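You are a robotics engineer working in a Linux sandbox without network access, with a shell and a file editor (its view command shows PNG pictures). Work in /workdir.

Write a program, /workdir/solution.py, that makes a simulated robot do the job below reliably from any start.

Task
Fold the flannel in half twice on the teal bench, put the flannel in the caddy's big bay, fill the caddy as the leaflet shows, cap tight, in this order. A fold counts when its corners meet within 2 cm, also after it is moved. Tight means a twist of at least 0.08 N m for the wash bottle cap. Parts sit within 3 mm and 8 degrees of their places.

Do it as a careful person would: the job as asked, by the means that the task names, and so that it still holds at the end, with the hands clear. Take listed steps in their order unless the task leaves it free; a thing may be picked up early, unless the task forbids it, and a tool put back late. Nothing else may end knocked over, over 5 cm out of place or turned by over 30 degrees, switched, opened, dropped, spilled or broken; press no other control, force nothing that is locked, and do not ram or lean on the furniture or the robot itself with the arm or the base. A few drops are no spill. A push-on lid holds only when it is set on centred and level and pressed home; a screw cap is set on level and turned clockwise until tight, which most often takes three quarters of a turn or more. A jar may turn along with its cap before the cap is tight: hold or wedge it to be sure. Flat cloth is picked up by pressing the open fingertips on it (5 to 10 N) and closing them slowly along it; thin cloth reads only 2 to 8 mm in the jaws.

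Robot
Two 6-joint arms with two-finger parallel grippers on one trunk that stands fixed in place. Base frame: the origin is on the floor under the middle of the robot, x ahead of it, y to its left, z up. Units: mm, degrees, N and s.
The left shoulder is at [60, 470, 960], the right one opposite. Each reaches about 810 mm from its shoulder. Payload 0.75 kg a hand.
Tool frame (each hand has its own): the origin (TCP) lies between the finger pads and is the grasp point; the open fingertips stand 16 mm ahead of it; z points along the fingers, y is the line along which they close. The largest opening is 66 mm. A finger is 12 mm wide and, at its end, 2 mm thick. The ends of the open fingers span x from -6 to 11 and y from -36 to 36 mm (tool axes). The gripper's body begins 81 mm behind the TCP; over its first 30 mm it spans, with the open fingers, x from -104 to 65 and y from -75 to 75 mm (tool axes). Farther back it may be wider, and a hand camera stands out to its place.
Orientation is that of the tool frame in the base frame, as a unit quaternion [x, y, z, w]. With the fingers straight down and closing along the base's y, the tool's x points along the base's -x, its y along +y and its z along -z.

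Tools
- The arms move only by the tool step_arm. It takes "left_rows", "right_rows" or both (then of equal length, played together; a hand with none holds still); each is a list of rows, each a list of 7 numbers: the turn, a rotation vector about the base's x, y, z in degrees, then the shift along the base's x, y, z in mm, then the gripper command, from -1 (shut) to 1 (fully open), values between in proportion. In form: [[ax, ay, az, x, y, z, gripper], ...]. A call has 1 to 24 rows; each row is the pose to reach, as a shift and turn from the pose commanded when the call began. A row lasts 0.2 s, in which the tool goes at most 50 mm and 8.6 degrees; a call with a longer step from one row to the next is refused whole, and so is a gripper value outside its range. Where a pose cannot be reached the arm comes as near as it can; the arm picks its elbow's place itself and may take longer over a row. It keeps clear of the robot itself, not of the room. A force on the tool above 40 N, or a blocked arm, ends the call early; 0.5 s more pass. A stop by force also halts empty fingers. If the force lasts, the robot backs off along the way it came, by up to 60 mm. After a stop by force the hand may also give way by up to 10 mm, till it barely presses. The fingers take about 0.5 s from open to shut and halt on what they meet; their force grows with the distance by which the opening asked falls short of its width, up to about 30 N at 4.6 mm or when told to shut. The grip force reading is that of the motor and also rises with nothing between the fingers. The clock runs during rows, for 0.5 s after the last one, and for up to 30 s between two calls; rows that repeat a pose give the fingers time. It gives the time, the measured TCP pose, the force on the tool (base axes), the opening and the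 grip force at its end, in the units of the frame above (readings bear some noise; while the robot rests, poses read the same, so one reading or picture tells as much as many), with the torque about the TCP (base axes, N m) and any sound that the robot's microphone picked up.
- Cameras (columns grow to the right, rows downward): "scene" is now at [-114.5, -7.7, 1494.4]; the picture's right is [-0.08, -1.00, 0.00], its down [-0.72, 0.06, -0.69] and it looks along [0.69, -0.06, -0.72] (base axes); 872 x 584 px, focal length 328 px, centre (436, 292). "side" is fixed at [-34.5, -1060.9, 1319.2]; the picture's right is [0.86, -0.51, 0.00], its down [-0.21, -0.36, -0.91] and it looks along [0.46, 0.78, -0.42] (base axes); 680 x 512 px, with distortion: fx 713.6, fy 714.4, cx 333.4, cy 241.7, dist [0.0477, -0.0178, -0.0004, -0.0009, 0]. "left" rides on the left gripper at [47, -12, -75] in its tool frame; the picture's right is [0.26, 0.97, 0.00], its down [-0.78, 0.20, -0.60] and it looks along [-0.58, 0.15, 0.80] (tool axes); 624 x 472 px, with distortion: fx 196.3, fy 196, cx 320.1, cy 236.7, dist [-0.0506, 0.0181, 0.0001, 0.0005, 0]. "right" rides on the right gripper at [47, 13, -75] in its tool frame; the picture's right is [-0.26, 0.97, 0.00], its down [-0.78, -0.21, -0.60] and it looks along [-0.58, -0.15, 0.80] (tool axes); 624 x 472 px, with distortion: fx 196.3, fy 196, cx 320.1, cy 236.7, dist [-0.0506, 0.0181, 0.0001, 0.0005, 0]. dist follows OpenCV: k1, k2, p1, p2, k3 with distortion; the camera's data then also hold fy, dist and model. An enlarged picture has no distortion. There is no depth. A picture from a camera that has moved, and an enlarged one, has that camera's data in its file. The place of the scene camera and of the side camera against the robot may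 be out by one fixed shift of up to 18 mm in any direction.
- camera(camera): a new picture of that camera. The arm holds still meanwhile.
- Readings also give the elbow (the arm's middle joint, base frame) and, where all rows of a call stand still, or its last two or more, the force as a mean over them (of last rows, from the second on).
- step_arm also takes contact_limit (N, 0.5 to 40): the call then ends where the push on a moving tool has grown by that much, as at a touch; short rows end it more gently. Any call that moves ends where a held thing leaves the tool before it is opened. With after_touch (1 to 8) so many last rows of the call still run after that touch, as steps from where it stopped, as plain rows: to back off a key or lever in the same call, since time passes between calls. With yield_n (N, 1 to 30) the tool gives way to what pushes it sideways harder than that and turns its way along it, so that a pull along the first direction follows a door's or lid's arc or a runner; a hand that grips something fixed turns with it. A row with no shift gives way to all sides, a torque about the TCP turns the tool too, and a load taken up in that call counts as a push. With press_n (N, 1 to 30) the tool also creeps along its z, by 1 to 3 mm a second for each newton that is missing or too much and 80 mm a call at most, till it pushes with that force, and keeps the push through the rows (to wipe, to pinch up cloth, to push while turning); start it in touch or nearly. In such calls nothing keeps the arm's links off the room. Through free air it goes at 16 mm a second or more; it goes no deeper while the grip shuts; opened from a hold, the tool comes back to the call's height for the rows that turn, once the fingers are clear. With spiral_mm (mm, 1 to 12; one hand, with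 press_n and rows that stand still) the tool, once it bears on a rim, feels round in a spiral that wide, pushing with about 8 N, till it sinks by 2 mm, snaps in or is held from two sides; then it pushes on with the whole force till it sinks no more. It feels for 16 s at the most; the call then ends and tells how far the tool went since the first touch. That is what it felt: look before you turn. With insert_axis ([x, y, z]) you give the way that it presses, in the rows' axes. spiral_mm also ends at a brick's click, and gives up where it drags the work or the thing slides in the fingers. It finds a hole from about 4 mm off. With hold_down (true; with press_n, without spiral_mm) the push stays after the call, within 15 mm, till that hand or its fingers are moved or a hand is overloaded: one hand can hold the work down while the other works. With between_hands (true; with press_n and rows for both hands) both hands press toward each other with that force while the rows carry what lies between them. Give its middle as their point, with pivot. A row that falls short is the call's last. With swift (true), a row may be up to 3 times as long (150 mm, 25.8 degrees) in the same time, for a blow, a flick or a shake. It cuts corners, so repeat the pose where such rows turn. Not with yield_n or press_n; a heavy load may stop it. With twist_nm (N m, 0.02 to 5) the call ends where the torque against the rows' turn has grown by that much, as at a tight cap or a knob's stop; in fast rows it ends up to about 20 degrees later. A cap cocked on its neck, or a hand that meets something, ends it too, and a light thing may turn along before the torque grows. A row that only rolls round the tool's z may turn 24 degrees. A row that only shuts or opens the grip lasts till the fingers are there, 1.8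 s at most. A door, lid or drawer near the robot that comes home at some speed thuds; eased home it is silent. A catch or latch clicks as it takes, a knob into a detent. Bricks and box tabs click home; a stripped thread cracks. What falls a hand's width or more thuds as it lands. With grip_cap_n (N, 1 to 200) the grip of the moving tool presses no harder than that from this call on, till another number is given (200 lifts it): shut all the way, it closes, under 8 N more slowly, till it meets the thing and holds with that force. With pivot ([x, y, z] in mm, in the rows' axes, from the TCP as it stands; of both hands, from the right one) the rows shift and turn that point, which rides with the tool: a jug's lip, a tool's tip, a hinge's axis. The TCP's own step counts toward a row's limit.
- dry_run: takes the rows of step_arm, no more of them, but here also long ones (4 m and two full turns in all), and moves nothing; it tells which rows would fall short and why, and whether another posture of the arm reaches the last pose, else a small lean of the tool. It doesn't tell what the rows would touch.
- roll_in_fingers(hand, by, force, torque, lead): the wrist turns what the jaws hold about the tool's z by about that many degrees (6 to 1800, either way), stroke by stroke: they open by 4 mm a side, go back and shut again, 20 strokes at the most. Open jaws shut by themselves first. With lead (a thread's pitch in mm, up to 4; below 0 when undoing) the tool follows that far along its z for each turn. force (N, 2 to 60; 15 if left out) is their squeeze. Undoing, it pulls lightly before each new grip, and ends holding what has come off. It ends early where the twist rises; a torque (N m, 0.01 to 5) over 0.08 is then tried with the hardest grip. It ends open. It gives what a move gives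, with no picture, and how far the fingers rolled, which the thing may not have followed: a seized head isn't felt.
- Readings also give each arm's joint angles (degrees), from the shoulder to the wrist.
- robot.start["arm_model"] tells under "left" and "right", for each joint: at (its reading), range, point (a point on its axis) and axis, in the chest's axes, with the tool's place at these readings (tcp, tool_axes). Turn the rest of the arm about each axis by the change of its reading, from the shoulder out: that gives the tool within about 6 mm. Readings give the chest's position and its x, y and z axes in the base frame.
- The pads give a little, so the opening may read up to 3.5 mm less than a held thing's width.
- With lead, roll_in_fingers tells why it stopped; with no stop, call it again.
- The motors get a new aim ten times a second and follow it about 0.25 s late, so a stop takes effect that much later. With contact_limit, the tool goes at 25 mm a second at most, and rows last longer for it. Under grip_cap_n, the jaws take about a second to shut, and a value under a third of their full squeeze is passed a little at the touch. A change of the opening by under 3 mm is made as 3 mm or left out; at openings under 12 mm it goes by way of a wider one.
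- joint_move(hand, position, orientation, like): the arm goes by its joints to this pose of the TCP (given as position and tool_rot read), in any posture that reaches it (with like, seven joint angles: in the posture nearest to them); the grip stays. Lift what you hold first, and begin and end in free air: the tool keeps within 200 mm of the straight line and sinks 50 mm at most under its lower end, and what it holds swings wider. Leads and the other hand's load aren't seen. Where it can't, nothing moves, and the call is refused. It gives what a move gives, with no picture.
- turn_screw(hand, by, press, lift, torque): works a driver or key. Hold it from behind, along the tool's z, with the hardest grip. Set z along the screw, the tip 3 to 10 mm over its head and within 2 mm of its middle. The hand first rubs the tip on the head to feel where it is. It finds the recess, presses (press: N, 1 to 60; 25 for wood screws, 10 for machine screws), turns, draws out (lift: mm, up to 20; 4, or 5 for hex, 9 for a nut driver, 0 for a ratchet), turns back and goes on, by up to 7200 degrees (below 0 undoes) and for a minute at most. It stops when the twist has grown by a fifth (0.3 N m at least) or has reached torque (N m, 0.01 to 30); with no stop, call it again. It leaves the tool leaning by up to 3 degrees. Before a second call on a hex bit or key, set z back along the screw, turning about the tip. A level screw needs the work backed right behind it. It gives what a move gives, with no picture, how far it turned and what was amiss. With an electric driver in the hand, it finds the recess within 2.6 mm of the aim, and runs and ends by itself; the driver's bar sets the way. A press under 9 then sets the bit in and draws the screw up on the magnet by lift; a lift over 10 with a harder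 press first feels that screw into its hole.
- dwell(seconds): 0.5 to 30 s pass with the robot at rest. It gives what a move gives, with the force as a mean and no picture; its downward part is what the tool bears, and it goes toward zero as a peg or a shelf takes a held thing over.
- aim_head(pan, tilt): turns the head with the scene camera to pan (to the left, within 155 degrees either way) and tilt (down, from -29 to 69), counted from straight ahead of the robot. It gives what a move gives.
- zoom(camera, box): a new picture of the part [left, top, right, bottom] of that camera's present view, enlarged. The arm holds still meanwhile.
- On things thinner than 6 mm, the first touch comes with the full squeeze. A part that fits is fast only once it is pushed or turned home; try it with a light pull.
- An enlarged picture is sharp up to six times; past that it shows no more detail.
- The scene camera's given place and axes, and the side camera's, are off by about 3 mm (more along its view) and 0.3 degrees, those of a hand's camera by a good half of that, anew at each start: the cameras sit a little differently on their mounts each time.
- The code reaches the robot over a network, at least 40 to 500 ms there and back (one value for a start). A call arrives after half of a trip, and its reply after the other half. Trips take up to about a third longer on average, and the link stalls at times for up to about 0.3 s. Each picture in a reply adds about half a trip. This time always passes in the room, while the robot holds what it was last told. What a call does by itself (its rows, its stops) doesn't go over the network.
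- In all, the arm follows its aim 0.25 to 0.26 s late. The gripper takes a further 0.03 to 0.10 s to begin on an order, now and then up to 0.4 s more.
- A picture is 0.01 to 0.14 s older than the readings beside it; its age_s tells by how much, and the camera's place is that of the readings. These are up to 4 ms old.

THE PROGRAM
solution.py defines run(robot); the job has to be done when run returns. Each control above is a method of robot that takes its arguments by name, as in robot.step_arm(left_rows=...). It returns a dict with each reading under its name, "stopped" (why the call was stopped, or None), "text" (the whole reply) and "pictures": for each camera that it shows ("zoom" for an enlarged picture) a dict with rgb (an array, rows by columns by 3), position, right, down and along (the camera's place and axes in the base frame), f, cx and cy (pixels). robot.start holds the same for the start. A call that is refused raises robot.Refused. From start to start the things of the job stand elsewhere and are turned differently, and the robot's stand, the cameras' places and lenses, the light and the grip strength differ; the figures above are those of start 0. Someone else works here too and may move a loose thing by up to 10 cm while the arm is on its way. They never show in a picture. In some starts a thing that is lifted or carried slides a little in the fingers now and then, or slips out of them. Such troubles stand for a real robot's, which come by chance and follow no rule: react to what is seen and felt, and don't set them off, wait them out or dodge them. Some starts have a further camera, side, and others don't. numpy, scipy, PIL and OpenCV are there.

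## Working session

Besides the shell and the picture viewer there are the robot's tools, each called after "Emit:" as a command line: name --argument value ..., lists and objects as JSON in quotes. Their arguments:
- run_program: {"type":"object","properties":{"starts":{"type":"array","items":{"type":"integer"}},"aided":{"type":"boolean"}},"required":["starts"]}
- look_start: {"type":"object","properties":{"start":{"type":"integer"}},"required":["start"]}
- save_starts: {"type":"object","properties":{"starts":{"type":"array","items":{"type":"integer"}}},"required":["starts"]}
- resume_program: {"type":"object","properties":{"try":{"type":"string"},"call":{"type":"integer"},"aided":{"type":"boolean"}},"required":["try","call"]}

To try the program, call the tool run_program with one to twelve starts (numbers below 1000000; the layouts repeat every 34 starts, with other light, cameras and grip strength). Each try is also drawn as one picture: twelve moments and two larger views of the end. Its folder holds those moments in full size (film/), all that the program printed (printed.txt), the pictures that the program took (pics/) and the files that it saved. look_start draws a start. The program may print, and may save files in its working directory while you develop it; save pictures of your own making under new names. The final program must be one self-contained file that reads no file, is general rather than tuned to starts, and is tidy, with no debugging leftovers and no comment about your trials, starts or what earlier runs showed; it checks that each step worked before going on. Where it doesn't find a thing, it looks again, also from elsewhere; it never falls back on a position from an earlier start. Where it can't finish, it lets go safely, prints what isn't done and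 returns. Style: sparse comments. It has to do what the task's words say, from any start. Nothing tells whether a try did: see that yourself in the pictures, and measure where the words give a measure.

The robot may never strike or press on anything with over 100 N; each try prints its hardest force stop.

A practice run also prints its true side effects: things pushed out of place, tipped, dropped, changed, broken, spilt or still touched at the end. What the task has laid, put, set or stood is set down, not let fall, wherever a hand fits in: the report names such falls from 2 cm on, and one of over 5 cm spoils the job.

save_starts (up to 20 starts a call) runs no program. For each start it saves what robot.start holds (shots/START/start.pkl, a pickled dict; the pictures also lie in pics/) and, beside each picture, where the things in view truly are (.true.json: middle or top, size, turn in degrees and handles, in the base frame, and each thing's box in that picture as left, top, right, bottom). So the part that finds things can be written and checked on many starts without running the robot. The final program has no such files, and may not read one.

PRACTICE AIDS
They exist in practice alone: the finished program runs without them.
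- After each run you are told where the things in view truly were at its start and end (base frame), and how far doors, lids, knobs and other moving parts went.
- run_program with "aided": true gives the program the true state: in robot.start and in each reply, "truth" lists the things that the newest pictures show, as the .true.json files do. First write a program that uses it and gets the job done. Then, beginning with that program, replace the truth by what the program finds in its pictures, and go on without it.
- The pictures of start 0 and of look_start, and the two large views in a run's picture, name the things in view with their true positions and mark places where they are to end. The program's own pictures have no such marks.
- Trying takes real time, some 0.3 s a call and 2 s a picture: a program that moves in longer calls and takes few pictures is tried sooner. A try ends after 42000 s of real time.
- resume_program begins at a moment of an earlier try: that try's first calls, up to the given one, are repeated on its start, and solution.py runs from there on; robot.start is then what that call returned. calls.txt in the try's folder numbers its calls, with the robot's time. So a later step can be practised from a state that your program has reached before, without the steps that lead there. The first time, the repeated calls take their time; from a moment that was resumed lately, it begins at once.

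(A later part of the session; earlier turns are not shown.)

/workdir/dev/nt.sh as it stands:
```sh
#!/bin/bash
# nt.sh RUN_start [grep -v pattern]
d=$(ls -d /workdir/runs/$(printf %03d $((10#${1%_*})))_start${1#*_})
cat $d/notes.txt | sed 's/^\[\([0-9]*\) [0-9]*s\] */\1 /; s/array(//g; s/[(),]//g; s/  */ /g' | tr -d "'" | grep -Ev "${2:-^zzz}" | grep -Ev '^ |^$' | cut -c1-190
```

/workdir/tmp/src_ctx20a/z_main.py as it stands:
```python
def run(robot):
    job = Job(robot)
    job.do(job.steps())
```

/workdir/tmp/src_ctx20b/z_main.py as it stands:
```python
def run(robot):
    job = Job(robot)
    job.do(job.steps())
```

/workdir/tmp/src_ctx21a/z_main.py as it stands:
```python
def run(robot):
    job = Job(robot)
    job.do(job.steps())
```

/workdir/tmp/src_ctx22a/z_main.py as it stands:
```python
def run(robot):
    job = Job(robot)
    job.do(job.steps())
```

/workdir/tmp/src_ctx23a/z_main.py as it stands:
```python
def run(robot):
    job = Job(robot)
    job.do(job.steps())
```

```bash
cd /workdir; dev/nt.sh 181_13 'settle|stock|caddy|twist|bore|closely|gripped' | cut -c1-130 | head -90
```

```text
361 pick adapter 39.20 tilt 46.61 facing -57.74 9.5 38 True 20 0
369 pick adapter 37.55 tilt 46.34 facing -60.58 9.5 38 True 20 0
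377 pick adapter 38.50 tilt 46.76 facing -59.02 9.5 38 True 20 0
385 pick adapter 38.14 tilt 46.70 facing -59.56 9.5 38 True 20 0
393 pick adapter 37.55 tilt 46.44 facing -64.54 9.5 38 True 20 0
401 pick adapter 38.31 tilt 46.25 facing -59.06 9.5 38 True 20 0
403 TROUBLE Traceback most recent call last:
<run_path>.Trouble: the adapter could not be picked up
403 CHECKPOINT adapter
403 pick adapter 18.83 tilt 30.00 facing 45.01 9.5 38 True 20 0
413 STOP stopped in row 1 right hand: the held thing left the tool; the commanded pose is now the measured one
413 STOPPED stopped in row 1 right hand: the held thing left the tool; the commanded pose is now the measured one
418 pick adapter 10.60 tilt 46.78 facing -61.37 9.5 38 True 20 0
428 pick adapter 11.29 tilt 47.00 facing -59.63 9.5 38 True 20 0
436 pick adapter 10.90 tilt 46.56 facing -60.29 9.5 38 True 20 0
446 pick adapter 11.55 tilt 46.52 facing -58.90 9.5 38 True 20 0
448 TROUBLE Traceback most recent call last:
<run_path>.Trouble: the adapter could not be picked up
448 CHECKPOINT adapter+
448 pick stylus brush 103.49 tilt 127.21 facing 75.00 27.5 24.6 True 15 0
458 set down stylus brush [ 416.06 -317.32 740. ]
461 in hand stylus brush 0.67 0.93 88 [-1.82 -0.25 -0.85 0.02 0.43 -0.04]
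465 pick stylus brush 9.86 tilt 40.00 facing -66.78 27.5 24.6 True 15 0
475 in hand stylus brush 0.74 0.94 59 [-1.36 -0.08 -1.66 0.25 -0.4 0.24]
479 entered [-0.04 1.1 8.66] 15.00 [-1.8 -2.3 2.7]
480 down [-0.11 1.15 1.78] [-6.2 -8.6 8.5]
483 SEATED stylus brush 1.78
483 CHECKPOINT stylus
483 pick velvet brush 33.23 tilt 8.00 facing -78.36 22 34 False 20 0
495 in hand velvet brush 0.67 0.73 200 [-0.11 -0.21 -1.08 0.24 -1.57 -0.1 ]
497 entered [0.61 0.9 1.56] 9.00 [ 0.1 -0.5 4.1]
498 down [ 0.29 0.35 -2.02] [-1.4 -3.2 3.7]
501 SEATED velvet brush -1.21
501 CHECKPOINT velvet
501 pick bottle 7.96 tilt 40.11 facing 89.25 48 36 False 15 0
504 pick bottle 8.20 tilt 39.89 facing -90.80 48 36 False 15 0
507 pick bottle 8.03 tilt 40.11 facing 89.82 48 36 False 15 0
512 pick bottle 8.17 tilt 39.89 facing -90.27 48 36 False 15 0
515 pick bottle 8.03 tilt 40.11 facing 89.76 48 36 False 15 0
518 pick bottle 8.21 tilt 39.89 facing -90.91 48 36 False 15 0
521 TROUBLE Traceback most recent call last:
<run_path>.Trouble: the bottle could not be picked up
521 CHECKPOINT bottle
521 TROUBLE Traceback most recent call last:
ValueError: matmul: Input operand 0 does not have enough dimensions has 0 gufunc core with signature n?kkm?->n?m? requires 1
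523 TROUBLE Traceback most recent call last:
ValueError: matmul: Input operand 0 does not have enough dimensions has 0 gufunc core with signature n?kkm?->n?m? requires 1
523 TROUBLE Traceback most recent call last:
ValueError: matmul: Input operand 0 does not have enough dimensions has 0 gufunc core with signature n?kkm?->n?m? requires 1
523 END wall 359.90 cpu 79.21
```

```bash
cd /workdir; ls; wc -l src/*.py; ls exp dev; cat build.py
```

```text
build.py
dev
exp
mont.py
pics
runs
shots
show.py
solution.py
src
start0
tmp
tools_m.py
   242 src/a_geom.py
   333 src/b_arm.py
   224 src/c_fit.py
   204 src/d_shapes.py
    82 src/e_room.py
    79 src/f_flannel.py
   111 src/m_bench.py
   439 src/p_parts.py
   415 src/q_fold.py
    31 src/y_job.py
     3 src/z_main.py
  2163 total
dev:
ba.pkl
ba.py
cad.py
calls.py
cc.py
corners.py
cw.py
dips.py
dry.py
dry2.py
ed.py
eh.sh
em.py
em2.py
f1.py
fin.py
fits.py
fl0.py
fl1.py
fl2.py
fl3.py
fs.py
geo0.py
hang.py
harness.py
hem.py
hem2.py
hh.py
kc.py
kc2.py
kin0.py
kv.py
kv2.py
kv3.py
lay.py
leaf.py
lib.py
mid.py
nose.py
nt.sh
ov.py
p0.py
p1.py
p2.py
p3.py
p4.py
p5.py
p6.py
p7.py
p8.py
p9.py
pin.py
pinpath.py
pk.py
q2.py
q3.py
q4.py
q5.py
red.py
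red2.py
red3.py
red4.py
rest.py
rv.py
sel2.sh
st.py
stag.py
stiff.py
sum.py
t1.py
t2.py
t3.py
t4.py
t5.py
t53.py
t6.py
t_hide.py
tips.py
top.py
x.py
zc.py

exp:
all.py
c1.py
c10.py
c2.py
c3.py
c4.py
c5.py
c6.py
c7.py
c8.py
c9.py
cal.py
common.py
e1.py
e2.py
e3.py
e_base.py
f1.py
f2.py
f3.py
f4.py
f5.py
f6.py
f7.py
f8.py
f9.py
fill.py
g1.py
g2.py
h1.py
h2_base.py
h3_base.py
h4_base.py
h_base.py
k1.py
k2_base.py
k3_base.py
k4_base.py
k5_base.py
k_base.py
m1.py
m2.py
m3.py
m4.py
m5.py
m6.py
m6_base.py
m7.py
m7_base.py
n1.py
n2.py
n2_base.py
n3.py
n4.py
n4_base.py
n5.py
n6.py
n7.py
n7_base.py
n_base.py
one.py
p1.py
p2.py
p3.py
parts.py
q1.py
q2.py
q3.py
q4.py
q5.py
q6.py
q7.py
r1.py
r2.py
r3.py
r4.py
r5.py
r6.py
s1.py
s_base.py
st.py
t1.py
t2.py
t3.py
u1.py
u2.py
u_base.py
v1.py
v2.py
v3.py
v4.py
w1.py
w2.py
w3.py
x1.py
x2.py
x3.py
x4.py
y1.py
y2.py
y3.py
y4.py
#!/usr/bin/env python3
"""build.py final | build.py exp/x.py [checkpoint.pkl]"""
import sys, glob, re, base64, zlib, pickle, os
SRC = os.environ.get('SRC', '/workdir/src')
parts = [open(f).read().rstrip('\n') for f in sorted(glob.glob(SRC + '/[a-y]_*.py'))]
if sys.argv[1] == 'final':
    text = '\n\n\n'.join(parts + [open(SRC + '/z_main.py').read()])
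    text = '\n'.join(l for l in text.split('\n') if not l.rstrip().endswith('#dev'))
else:
    state = ''
    if len(sys.argv) > 2:
        raw = open(sys.argv[2], 'rb').read(); state = base64.b64encode(zlib.compress(raw)).decode()
        print('resume at call', pickle.loads(raw)['call'])
    text = '\n\n\n'.join(parts + [open('/workdir/dev/harness.py').read(), 'STATE = %r' % state, open(sys.argv[1]).read()])
compile(text, 'solution.py', 'exec')
names = re.findall(r'^(?:def|class) (\w+)', text, re.M)
assert len(names) == len(set(names)), [n for n in names if names.count(n) > 1]
open('/workdir/solution.py', 'w').write(text); print(len(text.split('\n')), 'lines')
```

```bash
cd /workdir; cat src/p_parts.py
```

```text
# ---------------------------------------------------------------- the parts

PAD = vec(3.5, 0, 11)
# The ways to hold each kind: height of the pads, width, whether it is round there, squeeze, and a cost.
HOLDS = {
    "weight": [(29, 28, True, 30, 0)],
    "adapter": [(9.5, 38, True, 20, 0)],
    "stylus brush": [(27.5, 24.6, True, 15, 0)],
    "velvet brush": [(22, 34, False, 20, 0)],
    "bottle": [(48, 36, False, 15, 0), (72, 16, True, 20, 35)],
    "cap": [(9.5, 27, True, 12, 0)],
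}
# The leaflet's steps: part, its place and turn in the caddy, and the height of what it has to pass over.
SEATS = [("weight", SHORT_PEG, 0, 30.5), ("adapter", TALL_PEG, 0, 42.5), ("adapter", TALL_PEG + 18 * UP, 0, 42.5),
         ("stylus brush", SOCKET, 0, 28), ("velvet brush", LONG_FRAME, 90, RIM), ("bottle", SQUARE_FRAME, 0, 28)]
CAP_ON, CAP_TRAVEL = 73.0, 6.0


class Part:
    def __init__(self, name):
        self.name, self.T, self.seat, self.upset = name, None, None, False

    @property
    def kind(self):
        return KINDS[self.name]


def grips(kind, T, hold):
    """The tool poses that give this hold of a part at T, each with a cost.
    A part that has fallen over is best taken aslant, so that the hand can right it."""
    height, _, is_round = hold[:3]
    if lies(T):
        foot = heading(-T[:3, 2])
        poses = [(abs(lean - 50) / 3, side, hand_pose(apply(T, UP * (height + 1.5)) + UP * abs(side) / 8, foot + turn, lean, foot))
                 for turn in (0, 180) for lean in (50, 43, 20, 0, -20, -40) for side in (0, -12, 12, -24, 24)]
    elif not stands(T):
        poses = [(53 - lean, 0, hand_pose(apply(T, UP * (height - 2.5)), facing, lean))
                 for facing in range(0, 360, 15) for lean in (53, 45)]
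    else:
        poses = [(abs(lean) / 2, side, T @ hand_pose((0, 0, height + abs(lean) / 20), facing, lean))
                 for facing in range(0, 360, 15 if is_round else kind.turn)
                 for lean in (0, 8, 16, 23, 30, 36, 42, 48, -8, -16)
                 for side in ((0,) if is_round else (0, -10, 10, -20, 20, -30, 30))]
    return [(cost + 2 * abs(side) + 40 * bool(side), P @ pose(R=rot((side * DEG, 0, 0))) @ pose(-PAD)) for cost, side, P in poses]


def crowding(free):
    return np.inf if free < 2.5 else max(0, 12 - free) ** 2 / 3


class Parts(Bench):
    """Finds the loose parts and moves them with the right hand."""

    def __init__(self, robot):
        super().__init__(robot)
        self.parts = [Part(name) for name in KINDS for _ in range(2 if name == "adapter" else 1)]
        self.load = None

    def known(self, but=None):
        for part in self.parts:
            if part.seat is not None:
                part.T = self.caddy @ part.seat
        return [part for part in self.parts if part.T is not None and part is not but]

    @property
    def trunk(self):
        return Solid(flat_pose(self.right.error[6] - 115, 0), 300, 700, -100, 95)

    def solids(self, but=None):
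        room = [self.trunk, Solid(self.leaflet @ pose((87, 0, 0)), 90, 214, 0, 310)]
        return room + caddy_solids(self.caddy) + [s for part in self.known(but) for s in part_solids(part.kind, part.T)]

    # Finding

    def take_stock(self, view, low, high):
        """Brings the places of the loose parts up to date from a view of the bench within these bounds."""
        view = copy.copy(view)
        view.hide(apply(self.caddy, box_corners((-165, -103, 0), (165, 103, RIM))), 1)
        view.hide(apply(self.leaflet, PAGE * (1, 0.98, 1)), 0)
        for part in self.known():
            if part.seat is not None:
                view.hide(apply(part.T, part.kind.points), 2)
        for name, kind in KINDS.items():
            loose = [part for part in self.parts if part.name == name and part.seat is None]
            rests = kind.rests if any(part.upset for part in loose) else kind.rests[:len(loose) > 0]
            hits = [hit for rest in rests for hit in spot_parts(view, kind, low, high, rest)]
            for score, fit in sorted(hits, key=lambda hit: -hit[0] - 1.5 * hit[1].share):
                moves = [25 if part.T is None else norm((part.T - fit.T)[:2, 3]) for part in loose]
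                if loose and min(moves) < 115 and view.sees(view.project(apply(fit.T, kind.middle)), 0):
                    note('  stock', name, score, fit.share, fit.count, fit.T[:3, 3], fit.T[:3, 2])  #dev
                    part = loose.pop(np.argmin(moves))
                    part.T = shifted(fit.T, UP * (BENCH - apply(fit.T, kind.points)[:, 2].min()))
                    view.hide(apply(fit.T, kind.points), 2)

    def outlooks(self, near=None):
        """Views of the bench, with their bounds: from the hand about a place, from the head, then from all over."""
        arm = self.right
        low, high = self.area + vec(-220, -520, 0), self.area + vec(330, -40, 0)
        spots = [low + (high - low) * vec(a, b, 0) for a, b in ((0.6, 0.75), (0.25, 0.75), (0.25, 0.3), (0.7, 0.3))]
        for spot in ([] if near is None else [near]) + [None] + spots + [self.caddy[:3, 3]]:
            if spot is None:
                self.park(arm)
                yield self.scene(box_corners(low, high + 40 * UP)), low, high
                continue
            way, far = arm.bearing(spot), norm((spot - arm.shoulder)[:2])
            p = arm.shoulder + toward(way) * np.clip(far + 55, 260, 570)
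            self.travel(hand_pose(vec(*p[:2], BENCH + 160), way, np.clip((far - 480) / 6, 0, 40)), width=OPEN)
            yield arm.look(np.r_[ring(150, 0), ring(110, 70)] + vec(*spot[:2], BENCH)), spot - 150, spot + 150

    def search(self, wanted, near=None):
        """Looks about until these parts are found. Returns whether they are."""
        for k, (view, low, high) in enumerate(self.outlooks(near)):
            keep_view(view, what='search', low=low, high=high)  #dev
            for part in wanted:
                part.upset |= part.T is None and (k > 1 or near is not None)
            self.take_stock(view, low, high)
            if all(part.T is not None for part in wanted):
                return True
        return False

    def closely(self, part, doubt, view=None):
        """The pose of a part that is about where it is thought to be, as the hand sees it; else None."""
        view = view or self.right.look(widened(apply(part.T, part.kind.box), 18 + doubt))
        for other in self.known(part):
            if norm(apply(other.T, other.kind.middle) - view.eye) < norm(apply(part.T, part.kind.middle) - view.eye):
                view.hide(apply(other.T, other.kind.points))
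        guesses = part.kind.either_way(part.T) if part.upset and part.seat is None else [part.T]
        hits = [(*locate(view, part.kind, T, standing_doubt(part.kind, T, doubt, 2, 1.5 * doubt)), T) for T in guesses]
        reverse = cap_reversed(view, hits[0][0].T) if part.name == "cap" else hits[-1][0].share > hits[0][0].share + 0.03
        fit, score, guess = hits[-1 if reverse else 0]
        note('  closely', part.name, score, fit.share, fit.count, gap(fit.T, part.T) / vec(1, 1, 1, DEG, DEG, DEG))  #dev
        keep_view(view, what='closely', name=part.name, T=fit.T, guess=part.T)  #dev
        enough = np.interp(score, (0.05, 0.1, 0.35, 0.4, 0.7, 0.9), (1.1, 0.8, 0.6, 0.5, 0.5, 0.38))
        return as_level_as(fit.T, guess) if fit.share > enough else None

    def in_hand(self, part, view, held):
        """The pose of the held part in the tool frame, or None if it is not seen there."""
        guess = view.tool @ held
        axes = lever(guess[:3, 3] - apply(view.tool, PAD)) @ np.kron(np.eye(2), view.tool[:3, :3])
        for doubt in ((1, 0.4, 1.5, 0.8, 1.2, 0.8), (4, 0.6, 4, 2, 8, 3)):
            fit, score = locate(view, part.kind, guess, axes @ np.diag(doubt * vec(1, 1, 1, DEG, DEG, DEG)))
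            note('  in hand', part.name, score, fit.share, fit.count, gap(inv(view.tool) @ fit.T, held) / vec(1, 1, 1, DEG, DEG, DEG))  #dev
            keep_view(view, what='held', name=part.name, T=fit.T, guess=guess)  #dev
            if fit.share > 0.58 and fit.count > 30:
                return inv(view.tool) @ fit.T
        return None

    def caddy_in(self, view):
        """The caddy's pose as this view from the hand shows it."""
        for part in self.known():
            view.hide(apply(part.T, part.kind.points), 4)
        view.hide(apply(self.caddy, box_corners((-22, -93, 10), (155, 93, 24))))
        sigma = vec(2, 2, 2, 0.3 * DEG, 0.3 * DEG, 0.5 * DEG)
        fit = fit_caddy(view, self.caddy, np.diag(sigma ** 2))
        note('  caddy', fit.share, fit.count, gap(fit.T, self.caddy) / vec(1, 1, 1, DEG, DEG, DEG))  #dev
        if fit.share < 0.55 or fit.count < 60:
            return None
        self.caddy = flat_pose(*fit.T[:2, 3], heading(fit.T[:3, 0]))
        return fit.T

    # Planning

    def awkwardness(self, T):
        """A cost of this pose for the right arm; infinite if it is out of its range."""
        arm = self.right
        roll = abs(wrap(facing_of(T) - arm.bearing(T[:3, 3])))
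        stretch, (bend, down) = arm.stretch(T), arm.bend(T)
        cramped = apply(T, BODY)[:, 2].min() < BENCH + 7 or self.trunk.distance(apply(T, (0, 0, -WRIST))) < 95
        if stretch > -3 or roll > 125 or bend > 115 or down < 0 or cramped:
            return np.inf
        return roll / 15 + max(0, stretch + 25) / 4 + max(0, 22 - bend)

    def grasps(self, part):
        """Ways to take a part, cheapest first: cost, tool pose in the part's frame, hold."""
        ways = []
        for hold in HOLDS[part.name]:
            ways += [(hold[4] + cost + self.awkwardness(T), inv(part.T) @ T, hold) for cost, T in grips(part.kind, part.T, hold)]
        ways = [way for way in ways if way[0] < np.inf]
        solids = self.solids(part)
        for hold in HOLDS[part.name]:
            chosen = [k for k, way in enumerate(ways) if way[2] is hold]
            if chosen:
                poses = [part.T @ ways[k][1] @ pose((0, 0, -back)) for k in chosen for back in (0, 25)]
                room = clearance(poses, hand_points(min(hold[1] + 18, OPEN)), solids).reshape(-1, 2).min(1)
                for k, free in zip(chosen, room):
                    ways[k] = (ways[k][0] + crowding(free), *ways[k][1:])
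        return sorted((way for way in ways if way[0] < np.inf), key=lambda way: way[0])

    def placings(self, part, held, width, target):
        """The cheapest way to have the held part at this pose, or at one that looks the same: cost and pose."""
        turns = [target @ flat_pose(0, 0, yaw, 0) for yaw in range(0, 360, part.kind.turn or 15)]
        poses = [T @ inv(held) for T in turns]
        costs = [self.awkwardness(T) + self.awkwardness(shifted(T, 40 * UP)) if T[2, 2] < -0.55 else np.inf for T in poses]
        room = clearance(poses, hand_points(width + 10), self.solids(part))
        return min(((cost / 2 + crowding(free), T) for cost, free, T in zip(costs, room, turns)), key=lambda way: way[0])

    def travel(self, T, load=None, arm=None, **options):
        """Takes a hand up, over everything and down to T. load: points of what it holds, in its frame."""
        arm = arm or self.right
        arm.sync()
        points = hand_points(arm.width) if load is None else np.r_[hand_points(arm.width), load]
        solids = self.solids() + [Solid(flat_pose(0, 0), 2000, 2000, -100, 20 if load is not None else 85)]
        for height in range(0, 260, 10):
            ends = [arm.raised(end, height) for end in (arm.aim, T)]
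            way = arm.arc(*ends, 25)
            if clearance(way, points, solids).min() >= 14:
                break
        arm.go(ends[0], *arm.arc(*ends)[1:], T, **options)

    # Handling

    def still_fits(self, part, G, doubt):
        """Brings the part's pose up to date from close by. Returns whether the planned grasp of it is still good."""
        planned, part.T = part.T, self.closely(part, doubt)
        if part.T is None or norm(gap(part.T, planned) * vec(1, 1, 0, 0, 0, 40)) > 15:
            return False
        return self.right.stretch(part.T @ G) < 0

    def pick(self, part, target, near=None):
        """Takes a part so that it can be brought to the target. The load is then: part, pose in the hand, hold."""
        arm = self.right
        for _ in range(6):
            if part.T is None and not self.search([part], near):
                raise Trouble(f"the {part.name} was not found")
            ways = self.grasps(part)
            if not ways:
                near, part.T = part.T[:3, 3], None
                continue
            cost, G, hold = min(((cost + min(self.placings(part, inv(G), hold[1], target)[0], 100), G, hold)
                                 for cost, G, hold in ways[:25]), key=lambda way: way[0])
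            note('pick', part.name, cost, 'tilt', 180 - tilt_of(G), 'facing', facing_of(part.T @ G), hold)  #dev
            opening, near = min(hold[1] + 18, OPEN), apply(part.T, part.kind.middle)
            above = max(part.kind.height - hold[0], 15 * lies(part.T)) + 14
            self.travel(part.T @ G @ pose((0, 0, -above - 30)), width=opening)
            if not self.still_fits(part, G, 6):
                continue
            arm.go(part.T @ G @ pose((0, 0, -above)), speed=80, trim=True)
            if not self.still_fits(part, G, 2):
                continue
            arm.go(part.T @ G, speed=50, trim=True)
            arm.settle(part.T @ G, PAD, within=1.2, depth=1.5, turn=2.0, tries=4)
            held = inv(arm.T) @ part.T
            arm.set_width(hold[1] + 5)
            arm.set_width(0, grip_cap_n=hold[3])
            note('  gripped', arm.width, float(arm.value('grasp_force')), gap(held, inv(G))[:3])  #dev
            if abs(arm.width - hold[1] + 1) < 4:
                self.load, part.T = (part, shifted(held, vec(0, -apply(held, UP * hold[0])[1], 0)), hold), None
                return
            self.let_go(part, hold)
        raise Trouble(f"the {part.name} could not be picked up")

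    def let_go(self, part, hold):
        arm, self.load = self.right, None
        arm.set_width(min(hold[1] + 9, OPEN), 2)
        arm.go(arm.aim @ pose((0, 0, -(part.kind.height - hold[0] + 25))), speed=60)

    def held_now(self, part, held, around):
        """Looks at the held part and at these points. Returns the view, and the part's pose in the hand."""
        arm = self.right
        view = arm.look(np.r_[apply(arm.T @ held, widened(part.kind.box, 8)), around])
        seen = self.in_hand(part, view, held)
        if seen is None and arm.width < 10:
            raise Stopped("the fingers hold nothing")
        held = held if seen is None else seen
        view.hide(apply(view.tool @ held, part.kind.points), 5)
        return view, held

    def insert(self, part, held, hold, seat, top):
        """Brings the held part over its seat, lowers it and lets go once it has gone in; else sets it down."""
        arm = self.right
        cost, target = self.placings(part, held, hold[1], self.caddy @ seat)
        if cost == np.inf or not hold[2] and abs(held[1, 2]) > 0.1:
            return self.set_down(part, held, hold)
        seat = inv(self.caddy) @ target
        over = top - seat[2, 3]
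        self.travel(shifted(target, UP * (over + 12)) @ inv(held), apply(held, part.kind.points[::7]), speed=130)
        for _ in range(5):
            view, held = self.held_now(part, held, apply(target, ring(80, 0)))
            caddy = self.caddy_in(view)
            if caddy is None:
                caddy = self.regain_caddy(part, held)
                self.travel(shifted(caddy @ seat, UP * (over + 12)) @ inv(held), apply(held, part.kind.points[::7]))
            target = caddy @ seat
            foot, ready = held[:3, 3], shifted(target, UP * (over + 3)) @ inv(held)
            arm.go(ready, speed=40, trim=True)
            arm.settle(ready, foot, within=1.0, depth=1.5, turn=1.2)
            if norm((apply(arm.T, foot) - target[:3, 3])[:2]) > 4:
                continue
            arm.go(shifted(target, UP * max(over - 8, -1)) @ inv(held), speed=25, trim=True)
            note('  entered', apply(arm.T, foot) - target[:3, 3], over, arm.value('wrist_force'))  #dev
            if apply(arm.T, foot)[2] - target[2, 3] < over - 4:
                arm.go(shifted(target, -2 * UP) @ inv(held), speed=35)
                note('  down', apply(arm.T, foot) - target[:3, 3], arm.value('wrist_force'))  #dev
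                if np.abs(apply(arm.T, foot) - target[:3, 3]).max() < 4:
                    part.seat = seat
                    return self.let_go(part, hold)
            arm.go(shifted(target, UP * (over + 7)) @ inv(held), speed=40)
        self.set_down(part, held, hold)

    def regain_caddy(self, part, held):
        """With a part in the hand: finds the caddy again in a wide view, or else with the scene camera."""
        view = self.right.look()
        view.hide(apply(view.tool @ held, part.kind.points), 5)
        caddy = self.caddy_in(view)
        if caddy is None:
            self.find_caddy()
        return self.caddy if caddy is None else caddy

    def set_down(self, part, held, hold):
        """Puts the held part on a free place of the bench where it is easy to take up again;
        on its side, unless it stood upright."""
        arm, kind, solids = self.right, part.kind, self.solids(part)
        spots = self.area + lattice((-120, -350, 0), (160, -170, 0), 20)
        room = np.min([solid.distance(spots + 10 * UP) for solid in solids], 0)
        spot = spots[np.argmax(np.minimum(room, 90) - abs(np.linalg.norm((spots - arm.shoulder)[:, :2], axis=1) - 400) / 8)]
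        rest = np.eye(4)
        if not stands(arm.T @ held):
            rest = kind.on_side @ pose(R=rot(UP * -heading(held[2, :3]) * DEG))
        turns = [flat_pose(*spot[:2], arm.bearing(spot) + yaw) @ rest for yaw in range(-180, 180, 15)]
        room = clearance([T @ inv(held) for T in turns], hand_points(hold[1] + 10), solids)
        again = [grips(kind, T, hold)[0][1] if lies(T) else T @ inv(held) for T in turns]
        more = clearance(again, hand_points(hold[1] + 18), solids)
        target = turns[np.argmin([self.awkwardness(T @ inv(held)) + min(crowding(free), 500) + min(self.awkwardness(P) + crowding(then), 100)
                                  for T, free, P, then in zip(turns, room, again, more)])]
        note('set down', part.name, spot)  #dev
        self.travel(shifted(target, 20 * UP) @ inv(held), apply(held, kind.points[::7]), speed=130)
        held = self.held_now(part, held, ring(50, 0) + spot)[1]
        arm.go(shifted(target, 6 * UP) @ inv(held), speed=40, trim=True)
        arm.go(shifted(target, -2 * UP) @ inv(held), speed=25, trim=True)
        part.T = target
        self.let_go(part, hold)

    def unload(self):
        if self.load:
            self.rise(self.right, self.right.aim[2, 3] - BENCH + 35)
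            self.set_down(*self.load)

    def seated(self, part):
        """How far over its seat the part is seen to stand; None if it is not seen there."""
        self.known()
        view = self.right.look(np.r_[apply(part.T, part.kind.box), apply(self.caddy @ part.seat, ring(80, 0))])
        caddy = self.caddy_in(copy.copy(view))
        part.T = (self.caddy if caddy is None else caddy) @ part.seat
        planned, seen = part.T, self.closely(part, 2, view)
        if seen is None or norm((seen - planned)[:2, 3]) > 3:
            return None
        return seen[2, 3] - planned[2, 3]

    def put(self, name, seat, top):
        """Puts a part of this kind in a seat of the caddy, and sees that it is there."""
        arm, near = self.right, None
        part = min((part for part in self.parts if part.name == name and part.seat is None), key=lambda part: part.T is None)
        for _ in range(8):
            try:
                self.unload()
                self.pick(part, self.caddy @ seat, near)
                arm.go(arm.raised(arm.aim, arm.aim[2, 3] - BENCH + 15), speed=50)
                self.insert(*self.load, seat, top)
            except Stopped:
                if not self.load or arm.width < 10:
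                    near, part.T = apply(arm.T, PAD), None
                    part.seat = seat if norm((near - apply(self.caddy, seat[:3, 3]))[:2]) < 30 else None
                    self.let_go(part, HOLDS[name][0])
            if part.seat is not None:
                rise = self.seated(part)
                note('SEATED', name, rise)  #dev
                if rise is not None and -6 < rise < 3.5:
                    return
                part.seat = None
        raise Trouble(f"the {name} could not be put in its place")

    # The cap

    def about(self, cap, roll):
        middle = apply(cap.T, 8 * UP)
        return hand_pose(middle, self.right.bearing(middle) + roll) @ pose((-1.5, 0, -PAD[2]))

    def twist(self, cap, by, step):
        """Grips the cap from above and turns it clockwise. Returns whether it resisted."""
        arm, resisted = self.right, False
        turns = np.arange(by / 2, -by / 2 - 0.1, -step)
        arm.go(*(self.about(cap, turn) for turn in np.linspace(arm.roll, turns[0], 4)[1:]), width=42, speed=120)
        arm.settle(self.about(cap, turns[0]), PAD, within=1.0, depth=1.5, turn=1.2)
        arm.set_width(32)
        arm.set_width(0, grip_cap_n=17)
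        try:
            if abs(arm.width - 25.5) < 3:
                arm.follow([self.about(cap, turn) for turn in turns[1:]], twist_nm=0.12)
        except Stopped as stop:
            resisted = "torque" in str(stop)
        note('  twist', by, resisted, turns[0] - arm.roll, arm.width, arm.value('wrist_torque'), arm.value('wrist_force'))  #dev
        arm.set_width(42)
        arm.sync()
        return resisted

    def unhooked(self, cap):
        """How high the cap stands. One that is caught on a fingertip comes free as the loose jaws roll round it."""
        arm, low = self.right, cap.T
        for roll in (40, 60, 80, None):
            rise = self.seated(cap)
            if rise is not None or roll is None:
                return rise
            cap.T = low
            arm.set_width(31)
            arm.go(self.about(cap, arm.roll + roll * np.sign(0.5 - arm.roll)), speed=60)
            arm.set_width(42, 2)

    def screw_down(self, cap):
        """Turns the cap until it is down on the bottle and twice in a row resists the twist."""
        arm = self.right
        self.known()
        above = apply(cap.T, 45 * UP)
        if norm(above - arm.aim[:3, 3]) > 60:
            self.travel(hand_pose(above, arm.bearing(above)), width=42)
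        arm.go(hand_pose(above, arm.facing), width=42, speed=80)
        rise, stops = self.seated(cap), 0
        for _ in range(14):
            if rise is None or stops == 2:
                break
            cap.T = shifted(cap.T, rise * UP)
            stops = stops + 1 if self.twist(cap, *((45, 2.5) if stops else (230, 4.8))) else 0
            rise = self.unhooked(cap)
            note('CAP', rise, stops, [(t['yaw'], t['foot_top_z'][0], t['centre']) for n in ('wash bottle cap', 'record wash bottle') for t in true_thing(self.robot, n)])  #dev
        arm.go(shifted(arm.aim, 40 * UP), speed=60)
        return stops == 2 and rise is not None and rise < -CAP_TRAVEL / 2

    def fill(self):
        self.search(self.parts)
        for name, at, yaw, top in SEATS[sum(part.seat is not None for part in self.parts):]:
            self.put(name, pose(at) @ flat_pose(0, 0, yaw, 0), top)
            checkpoint(self, 'part%d' % sum(p.seat is not None for p in self.parts))  #dev

    def cap_bottle(self):
        bottle, cap = (next(part for part in self.parts if part.name == name) for name in ("bottle", "cap"))
        if cap.seat is None:
            self.put("cap", bottle.seat @ pose((0, 0, CAP_ON)), FLOOR + bottle.kind.height)
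        checkpoint(self, 'capon')  #dev
        if not self.screw_down(cap):
            raise Trouble("the cap is not screwed tight")
```

```bash
cd /workdir; cat src/d_shapes.py src/y_job.py src/z_main.py; cat exp/u_base.py exp/u2.py exp/all.py
```

```text
# ---------------------------------------------------------------- the parts: shapes (z from the foot) and colours

END_FOR_END = np.diag([1.0, -1.0, -1.0])


def lathe(*profile):
    return np.concatenate([ring(radius, z, 48) for radius, z in profile])


def block(a, b, low, high, rounding):
    ball = np.concatenate([ring(np.cos(t), np.sin(t), 16) for t in np.linspace(-np.pi / 2, np.pi / 2, 7)])
    middle, half = vec(0, 0, (low + high) / 2), vec(a, b, (high - low) / 2) - rounding
    signs = box_corners((-1, -1, -1), (1, 1, 1))
    return np.concatenate([middle + half * s + rounding * ball[(ball * s >= -1e-9).all(1)] for s in signs])


class Kind:
    """pieces: convex, top first. skin: those that bear its colour. colour: the bounds of its hue, strength and
    brightness (see tones). turn: after how many degrees it looks the same, 0 if round. label: a gap in the colour.
    rests: on how many of its foot, side and head it may come to rest."""

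    def __init__(self, pieces, skin, colour, turn=0, label=0, rests=1):
        self.pieces, self.skin, self.colour = pieces, np.concatenate(pieces[skin]), colour
        self.turn, self.label = turn, label
        self.points = np.concatenate(pieces)
        self.half, self.height = self.points[:, :2].max(0), self.points[:, 2].max()
        self.box = box_corners(np.r_[-self.half, 0], np.r_[self.half, self.height])
        self.middle = UP * (self.skin[:, 2].min() + self.skin[:, 2].max()) / 2
        self.on_side = pose(UP * self.half[1], rot((0, np.pi / 2, 0))) @ pose(-self.middle)
        self.rests = [np.eye(4), self.on_side, pose(UP * self.height, END_FOR_END)][:rests]

    def either_way(self, T):
        """T, and T turned end for end if the part can rest so and its ends differ."""
        other = T @ pose(2 * self.middle, END_FOR_END)
        other[2, 3] += apply(T, self.points)[:, 2].min() - apply(other, self.points)[:, 2].min()
        return [T, other] if lies(T) and self.height > 20 or len(self.rests) > 2 else [T]


def stands(T):
    return T[2, 2] > 0.7


def lies(T):
    return abs(T[2, 2]) <= 0.7


def as_level_as(T, guess):
    return nudged(guess, gap(T, guess) * vec(1, 1, 1, 0, 0, 1))


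def standing_doubt(kind, T, shift, rise, turn):
    """The root of the covariance of a part's pose that rests on something level."""
    turn = turn if kind.turn or lies(T) else 0.01
    return lever(-T[:3, :3] @ kind.middle) @ np.diag(vec(shift, shift, rise, 0.3 * DEG, 0.3 * DEG, turn * DEG))


KINDS = {
    "bottle": Kind([lathe((5.5, 80), (8, 77), (8, 65)), block(18, 18, 0, 65, 3.8)],
                   slice(1, 2), ((70, 145), (0.2, 2), (-2, 1)), 90, 40, 2),
    "velvet brush": Kind([block(50, 17, 7, 36, 4.8), block(48.5, 15.5, 0, 7.5, 1)],
                         slice(0, 2), ((-36, 14), (0.28, 1.05), (-2, 0.15)), 180),
    "weight": Kind([lathe((13, 36), (14, 35)), lathe((14, 35), (14, 22)), lathe((23.3, 22), (24, 21.3)),
                    lathe((24, 21.3), (24, 0.7), (23.3, 0))], slice(0, 4), ((-105, -48), (0.4, 4), (-2, 1)), rests=2),
    "stylus brush": Kind([lathe((6.8, 40), (12.3, 35.7), (12.3, 19.8)), lathe((4.65, 19.8), (4.65, 3), (2.8, 0))],
                         slice(0, 1), ((-13, 16), (0.68, 4), (-2, 1)), rests=3),
    "stand": Kind([lathe((5.7, 17)), lathe((20, 17)), lathe((20, 17), (20, 0))],
                  slice(1, 3), ((-50, -24), (0.32, 1.1), (-1.5, 1)), label=14),
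    "adapter": Kind([lathe((4.05, 17.7)), lathe((18.5, 18), (19, 17.5)), lathe((19, 17.5), (19, 0))],
                    slice(1, 2), ((-40, 40), (0.14, 0.4), (-0.35, 2)), rests=2),
    "cap": Kind([lathe((12.1, 18), (13.6, 15.3), (13.6, 0))],
                slice(0, 1), ((-40, 40), (0.13, 0.4), (-0.4, 2)), rests=3),
}


def tones(view):
    """Each pixel against the teal bench: the direction and the size of its change in log(R/G) and log(B/G),
    and its change in log(G)."""
    if not hasattr(view, "tones"):
        level = np.log(cv2.GaussianBlur(view.rgb.astype(np.float32), (0, 0), 0.7) + 12)
        t = np.dstack([level[..., 0] - level[..., 1], level[..., 2] - level[..., 1], level[..., 1]])
        some, teal = t[::4, ::4].reshape(-1, 3), vec(-0.22, -0.07, 4.9)
        bench = some[(np.abs(some - teal) < (0.15, 0.12, 0.5)).all(1)]
        t -= (np.median(bench, 0) if len(bench) > len(some) / 12 else teal).astype(np.float32)
        view.tones = np.degrees(np.arctan2(t[..., 1], t[..., 0])), np.hypot(t[..., 0], t[..., 1]), t[..., 2]
    return view.tones


def coloured(view, colour):
    like = (~view.hidden).astype(np.float32)
    for value, (low, high), edge in zip(tones(view), colour, (6, 0.06, 0.2)):
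        like *= np.clip(np.minimum(value - low, high - value) / edge + 0.5, 0, 1)
    return like


def closed(mask, radius):
    pad = int(radius) + 2
    grown = cv2.distanceTransform(np.pad(~mask, pad, constant_values=True).astype(np.uint8), cv2.DIST_L2, 5) <= radius
    return cv2.distanceTransform(grown.astype(np.uint8), cv2.DIST_L2, 5)[pad:-pad, pad:-pad] > radius


def likeness(view, kind, near):
    like = coloured(view, kind.colour)
    if kind.label:
        like = np.maximum(like, closed(cv2.blur(like, (3, 3)) > 0.5, kind.label / 2 * view.scale(near)) & ~view.hidden)
    return like


def outline_of(pieces, view, T, step=4.0):
    """Points on the outlines of convex pieces, each of which hides those after it, with outward normals."""
    found, covered = [], np.zeros(view.hidden.shape, np.uint8)
    for piece in pieces:
        pixels = np.clip(view.project(apply(T, piece)), -3000, 3000)
        hull = cv2.convexHull(pixels.astype(np.float32), returnPoints=False).ravel()
        loop = np.r_[hull, hull[0]]
        sides = np.diff(pixels[loop], axis=0)
        run = np.r_[0, np.cumsum(np.linalg.norm(sides, axis=1) + 1e-9)]
        count = int(np.clip(run[-1] / step, 16, 400))
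        at = np.arange(0.5, count) * run[-1] / count
        local = np.stack([np.interp(at, run, piece[loop, k]) for k in range(3)], 1)
        side = unit(sides[np.searchsorted(run, at) - 1])
        spots = view.project(apply(T, local))
        keep = view.sees(spots) & (view.pick(covered, spots) == 0)
        found.append((local[keep], spots[keep], np.c_[side[:, 1], -side[:, 0]][keep]))
        polygon = pixels[hull].round().astype(np.int32)
        cv2.fillConvexPoly(covered, polygon, 1)
        cv2.polylines(covered, [polygon], True, 1, 3)
    return [np.concatenate(column) for column in zip(*found)]


def seek(view, kind, like, T, root):
    """Draws poses about T (root: the root of their covariance) until the outline parts the kind's colour from
    the rest. Returns how well it does so, from 0 to 1, and the pose."""
    rng, scale, score = np.random.default_rng(0), view.scale(T[:3, 3]), 0.0
    for shrink, band in ((1, 4.5), (0.5, 3.2), (0.25, 2.2), (0.1, 1.8)):
        local, _, normals = outline_of([kind.skin], view, T, 3 * scale)
        if len(local) < 8:
            return 0.0, T
        draws = rng.normal(size=(500, root.shape[1])) @ root.T * shrink
        draws[0] = 0
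        arm = local @ T[:3, :3].T
        swing = np.cross(draws[:, None, 3:], arm)
        pixels = view.project(T[:3, 3] + arm + draws[:, None, :3] + swing + np.cross(draws[:, None, 3:], swing) / 2)
        steps = [normals * max(band * scale, 1.2) * share for share in (0.4, 1)]
        scores = sum((view.pick(like, pixels - d) - view.pick(like, pixels + d)) * view.sees(pixels + d, 0)
                     for d in steps).mean(1) / 2
        score, T = float(scores.max()), nudged(T, draws[scores.argmax()])
    inner = view.project(apply(T, np.concatenate([local + (local.mean(0) - local) * s for s in (0.2, 0.4, 0.6)])))
    seen = view.sees(inner, 0)
    return score * min(1, 1.25 * view.pick(like, inner[seen]).sum() / max(seen.sum(), 1)), T


def fit_part(view, kind, T, cov, guess=None):
    scale = view.scale(T[:3, 3])
    image = 16 * np.sqrt(cv2.GaussianBlur(view.rgb.astype(np.float32), (0, 0), max(0.6, scale / 5)))

    def edges(view, T):
        nearest_first = kind.pieces if apply(inv(T), view.eye)[2] > kind.middle[2] else kind.pieces[::-1]
        return outline_of(nearest_first, view, T, max(2.0, scale))

    stages = [(edges, image, max(2.0, np.round(2 * reach * scale) / 2), 1.5) for reach in (1.8, 1.2, 0.8, 0.6)]
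    return Fit(view, T, cov, stages, guess, near=max(0.8, 0.3 * scale))


def locate(view, kind, guess, root):
    """The best fit of a part about guess (root: the root of its covariance), and how much of its colour is there."""
    like = likeness(view, kind, guess[:3, 3])
    cov = root @ root.T
    fits = [fit_part(view, kind, guess, cov)]
    for width in (0.5, 1.0):
        if max(fit.share for fit in fits) < 0.8:
            fits.append(fit_part(view, kind, seek(view, kind, like, guess, root * width)[1], cov, guess))
    best = max(fits, key=lambda fit: fit.share + 0.04 * (fit is fits[0]))
    return best, seek(view, kind, like, best.T, np.diag(vec(0.3, 0.3, 0.3, 0, 0, 0)))[0]


def cap_reversed(view, T):
    """Whether the end of the cap that faces the camera shows the bore where T has the top, or the top where it has the bore."""
    toward_eye = unit(apply(inv(T), view.eye) - 9 * UP)[2]
    rim, inner = (view.pick(tones(view)[2], view.project(apply(T, ring(radius, 18 * (toward_eye > 0))))) for radius in (10.5, 5.5))
    note('  bore', toward_eye, np.abs(inner - np.median(rim)).mean())  #dev
    return abs(toward_eye) > 0.25 and (np.abs(inner - np.median(rim)).mean() > 0.1) == (toward_eye > 0)


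def spot_parts(view, kind, low, high, rest):
    """Fits of the parts of this kind that seem to rest in this way within these bounds, with their scores."""
    like = likeness(view, kind, np.r_[np.add(low, high)[:2] / 2, BENCH])
    plan, lying = Plan(low, high, 3.0), lies(rest)
    flat, valid = plan.warp(view, BENCH + apply(rest, kind.middle)[2], cv2.GaussianBlur(like, (0, 0), 1.0))
    size = np.sqrt(apply(rest, kind.skin)[:, :2].max(0).prod()) / 3
    blob = cv2.GaussianBlur(flat * valid, (0, 0), 0.7 * size) - 0.7 * cv2.GaussianBlur(flat * valid, (0, 0), 2 * size)
    peaks = np.argwhere((blob > 0.08) & (blob >= ndimage.maximum_filter(blob, 9)))
    found = []
    for cell in sorted(peaks, key=lambda cell: -blob[tuple(cell)])[:8 if stands(rest) else 3]:
        starts = [flat_pose(*plan.world(cell), yaw) @ rest for yaw in range(0, 360 if lying else kind.turn or 1, 30)]
        hits = [seek(view, kind, like, T, standing_doubt(kind, T, 7, 0, 12)) for T in starts]
        for score, T in sorted(hits, key=lambda hit: -hit[0])[:3 if lying else 1]:
            if score < 0.42 or not view.sees(view.project(apply(T, kind.middle)), 0):
                continue
            for T in kind.either_way(T) if lying else [T]:
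                root = standing_doubt(kind, T, 3, 1, 8)
                fit = fit_part(view, kind, T, root @ root.T)
                fit.T = as_level_as(fit.T, T)
                found.append((score, fit))
    return [(score, fit) for score, fit in found if fit.share > 0.38 and fit.count > 18]
# ---------------------------------------------------------------- the job

class Job(Folding):
    def steps(self):
        return [("make out the bench", self.get_ready), ("fold the flannel twice", self.fold_twice),
                ("put it in the big bay", self.stow), ("fill the caddy", self.fill), ("screw the cap on tight", self.cap_bottle)]

    def attempt(self, step):
        """Runs a step. Returns what kept it from working, if anything did."""
        try:
            step()
        except (Trouble, self.robot.Refused, ValueError, np.linalg.LinAlgError) as trouble:
            note('TROUBLE', traceback.format_exc())  #dev
            return trouble
        return None

    def do(self, steps):
        for k, (_, step) in enumerate(steps):
            for _ in range(3):
                trouble = self.attempt(step)
                if not trouble:
                    break
                self.stand_back()
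            else:
                print(f"Not done: {'; '.join(name for name, _ in steps[k:])} ({trouble})")
                return
        self.stand_back()

    def stand_back(self):
        for step in (self.unload, self.let_be, self.park_both):
            self.attempt(step)
def run(robot):
    job = Job(robot)
    job.do(job.steps())
def upset(job, name, a, b, high, yaw=0):
    arm = job.right
    part = next(p for p in job.parts if p.name == name and p.seat is None)
    hold = HOLDS[name][0]
    def ways(part):
        Ts = [part.T @ hand_pose((0, 0, hold[0] + 3), f, a) @ pose(-PAD) for f in range(0, 360, part.kind.turn or 15)]
        if lies(part.T):
            Ts = [hand_pose(apply(part.T, UP * hold[0]), heading(part.T[:3, 2]), a) @ pose(-PAD)]
        free = clearance(Ts, hand_points(min(hold[1] + 18, OPEN)), job.solids(part))
        return sorted([(job.awkwardness(T) + crowding(c), inv(part.T) @ T, hold) for T, c in zip(Ts, free) if job.awkwardness(T) + crowding(c) < np.inf], key=lambda w: w[0])[:1]
    job.grasps = ways
    try:
        job.pick(part, part.T)
    except Trouble as t:
        note('no upset', name, t); return
    finally:
        del job.grasps
    _, held, _ = job.load
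    solids = job.solids(part)
    spots = job.area + lattice((-60, -420, 0), (220, -170, 0), 20)
    room = np.min([solid.distance(spots + 10 * UP) for solid in solids], 0)
    spot = spots[np.argmax(np.minimum(room, 100) - abs(np.linalg.norm((spots - arm.shoulder)[:, :2], axis=1) - 420) / 8)]
    cands = []
    for f in range(0, 360, 15):
        T = hand_pose(spot, f, b)
        T = shifted(T, UP * max(BENCH + high - apply(T @ held, part.kind.points)[:, 2].min(), BENCH + 9 - apply(T, BODY)[:, 2].min()))
        cands.append((job.awkwardness(T) + abs(abs(wrap(f - arm.bearing(spot))) - 90) + crowding(clearance([T], hand_points(60), solids)[0]), f, T))
    c, f, T = min(cands)
    arm.go(arm.raised(arm.aim, 50), speed=50)
    job.travel(shifted(T, 15 * UP), apply(held, part.kind.points[::7]), speed=130)
    arm.go(T, speed=40)
    job.let_go(part, hold)
    part.upset = True
    job.search([part], spot)
    tr = [(t['name'], t['centre'], t.get('tilt')) for t in job.robot.last_truth if 'centre' in t and norm(np.array(t['centre'][:2]) - spot[:2]) < 60]
    note('UPSET', name, c, spot, tr, None if part.T is None else part.T[:3, 2:].T)
def experiment(job):
    job.search(job.parts)
    for name, at, yaw, top in SEATS[1:]:
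        job.attempt(lambda: job.put(name, pose(at) @ flat_pose(0, 0, yaw, 0), top))
        job.stand_back() if job.load else 0
        checkpoint(job, name.split()[0])
    job.do(job.steps()[4:])
def experiment(job):
    job.do(job.steps()[job.caddy is not None:])
    cloth_note(job, job.scene(widened(job.bay[None, :3, 3], 240)), 'packet')
```

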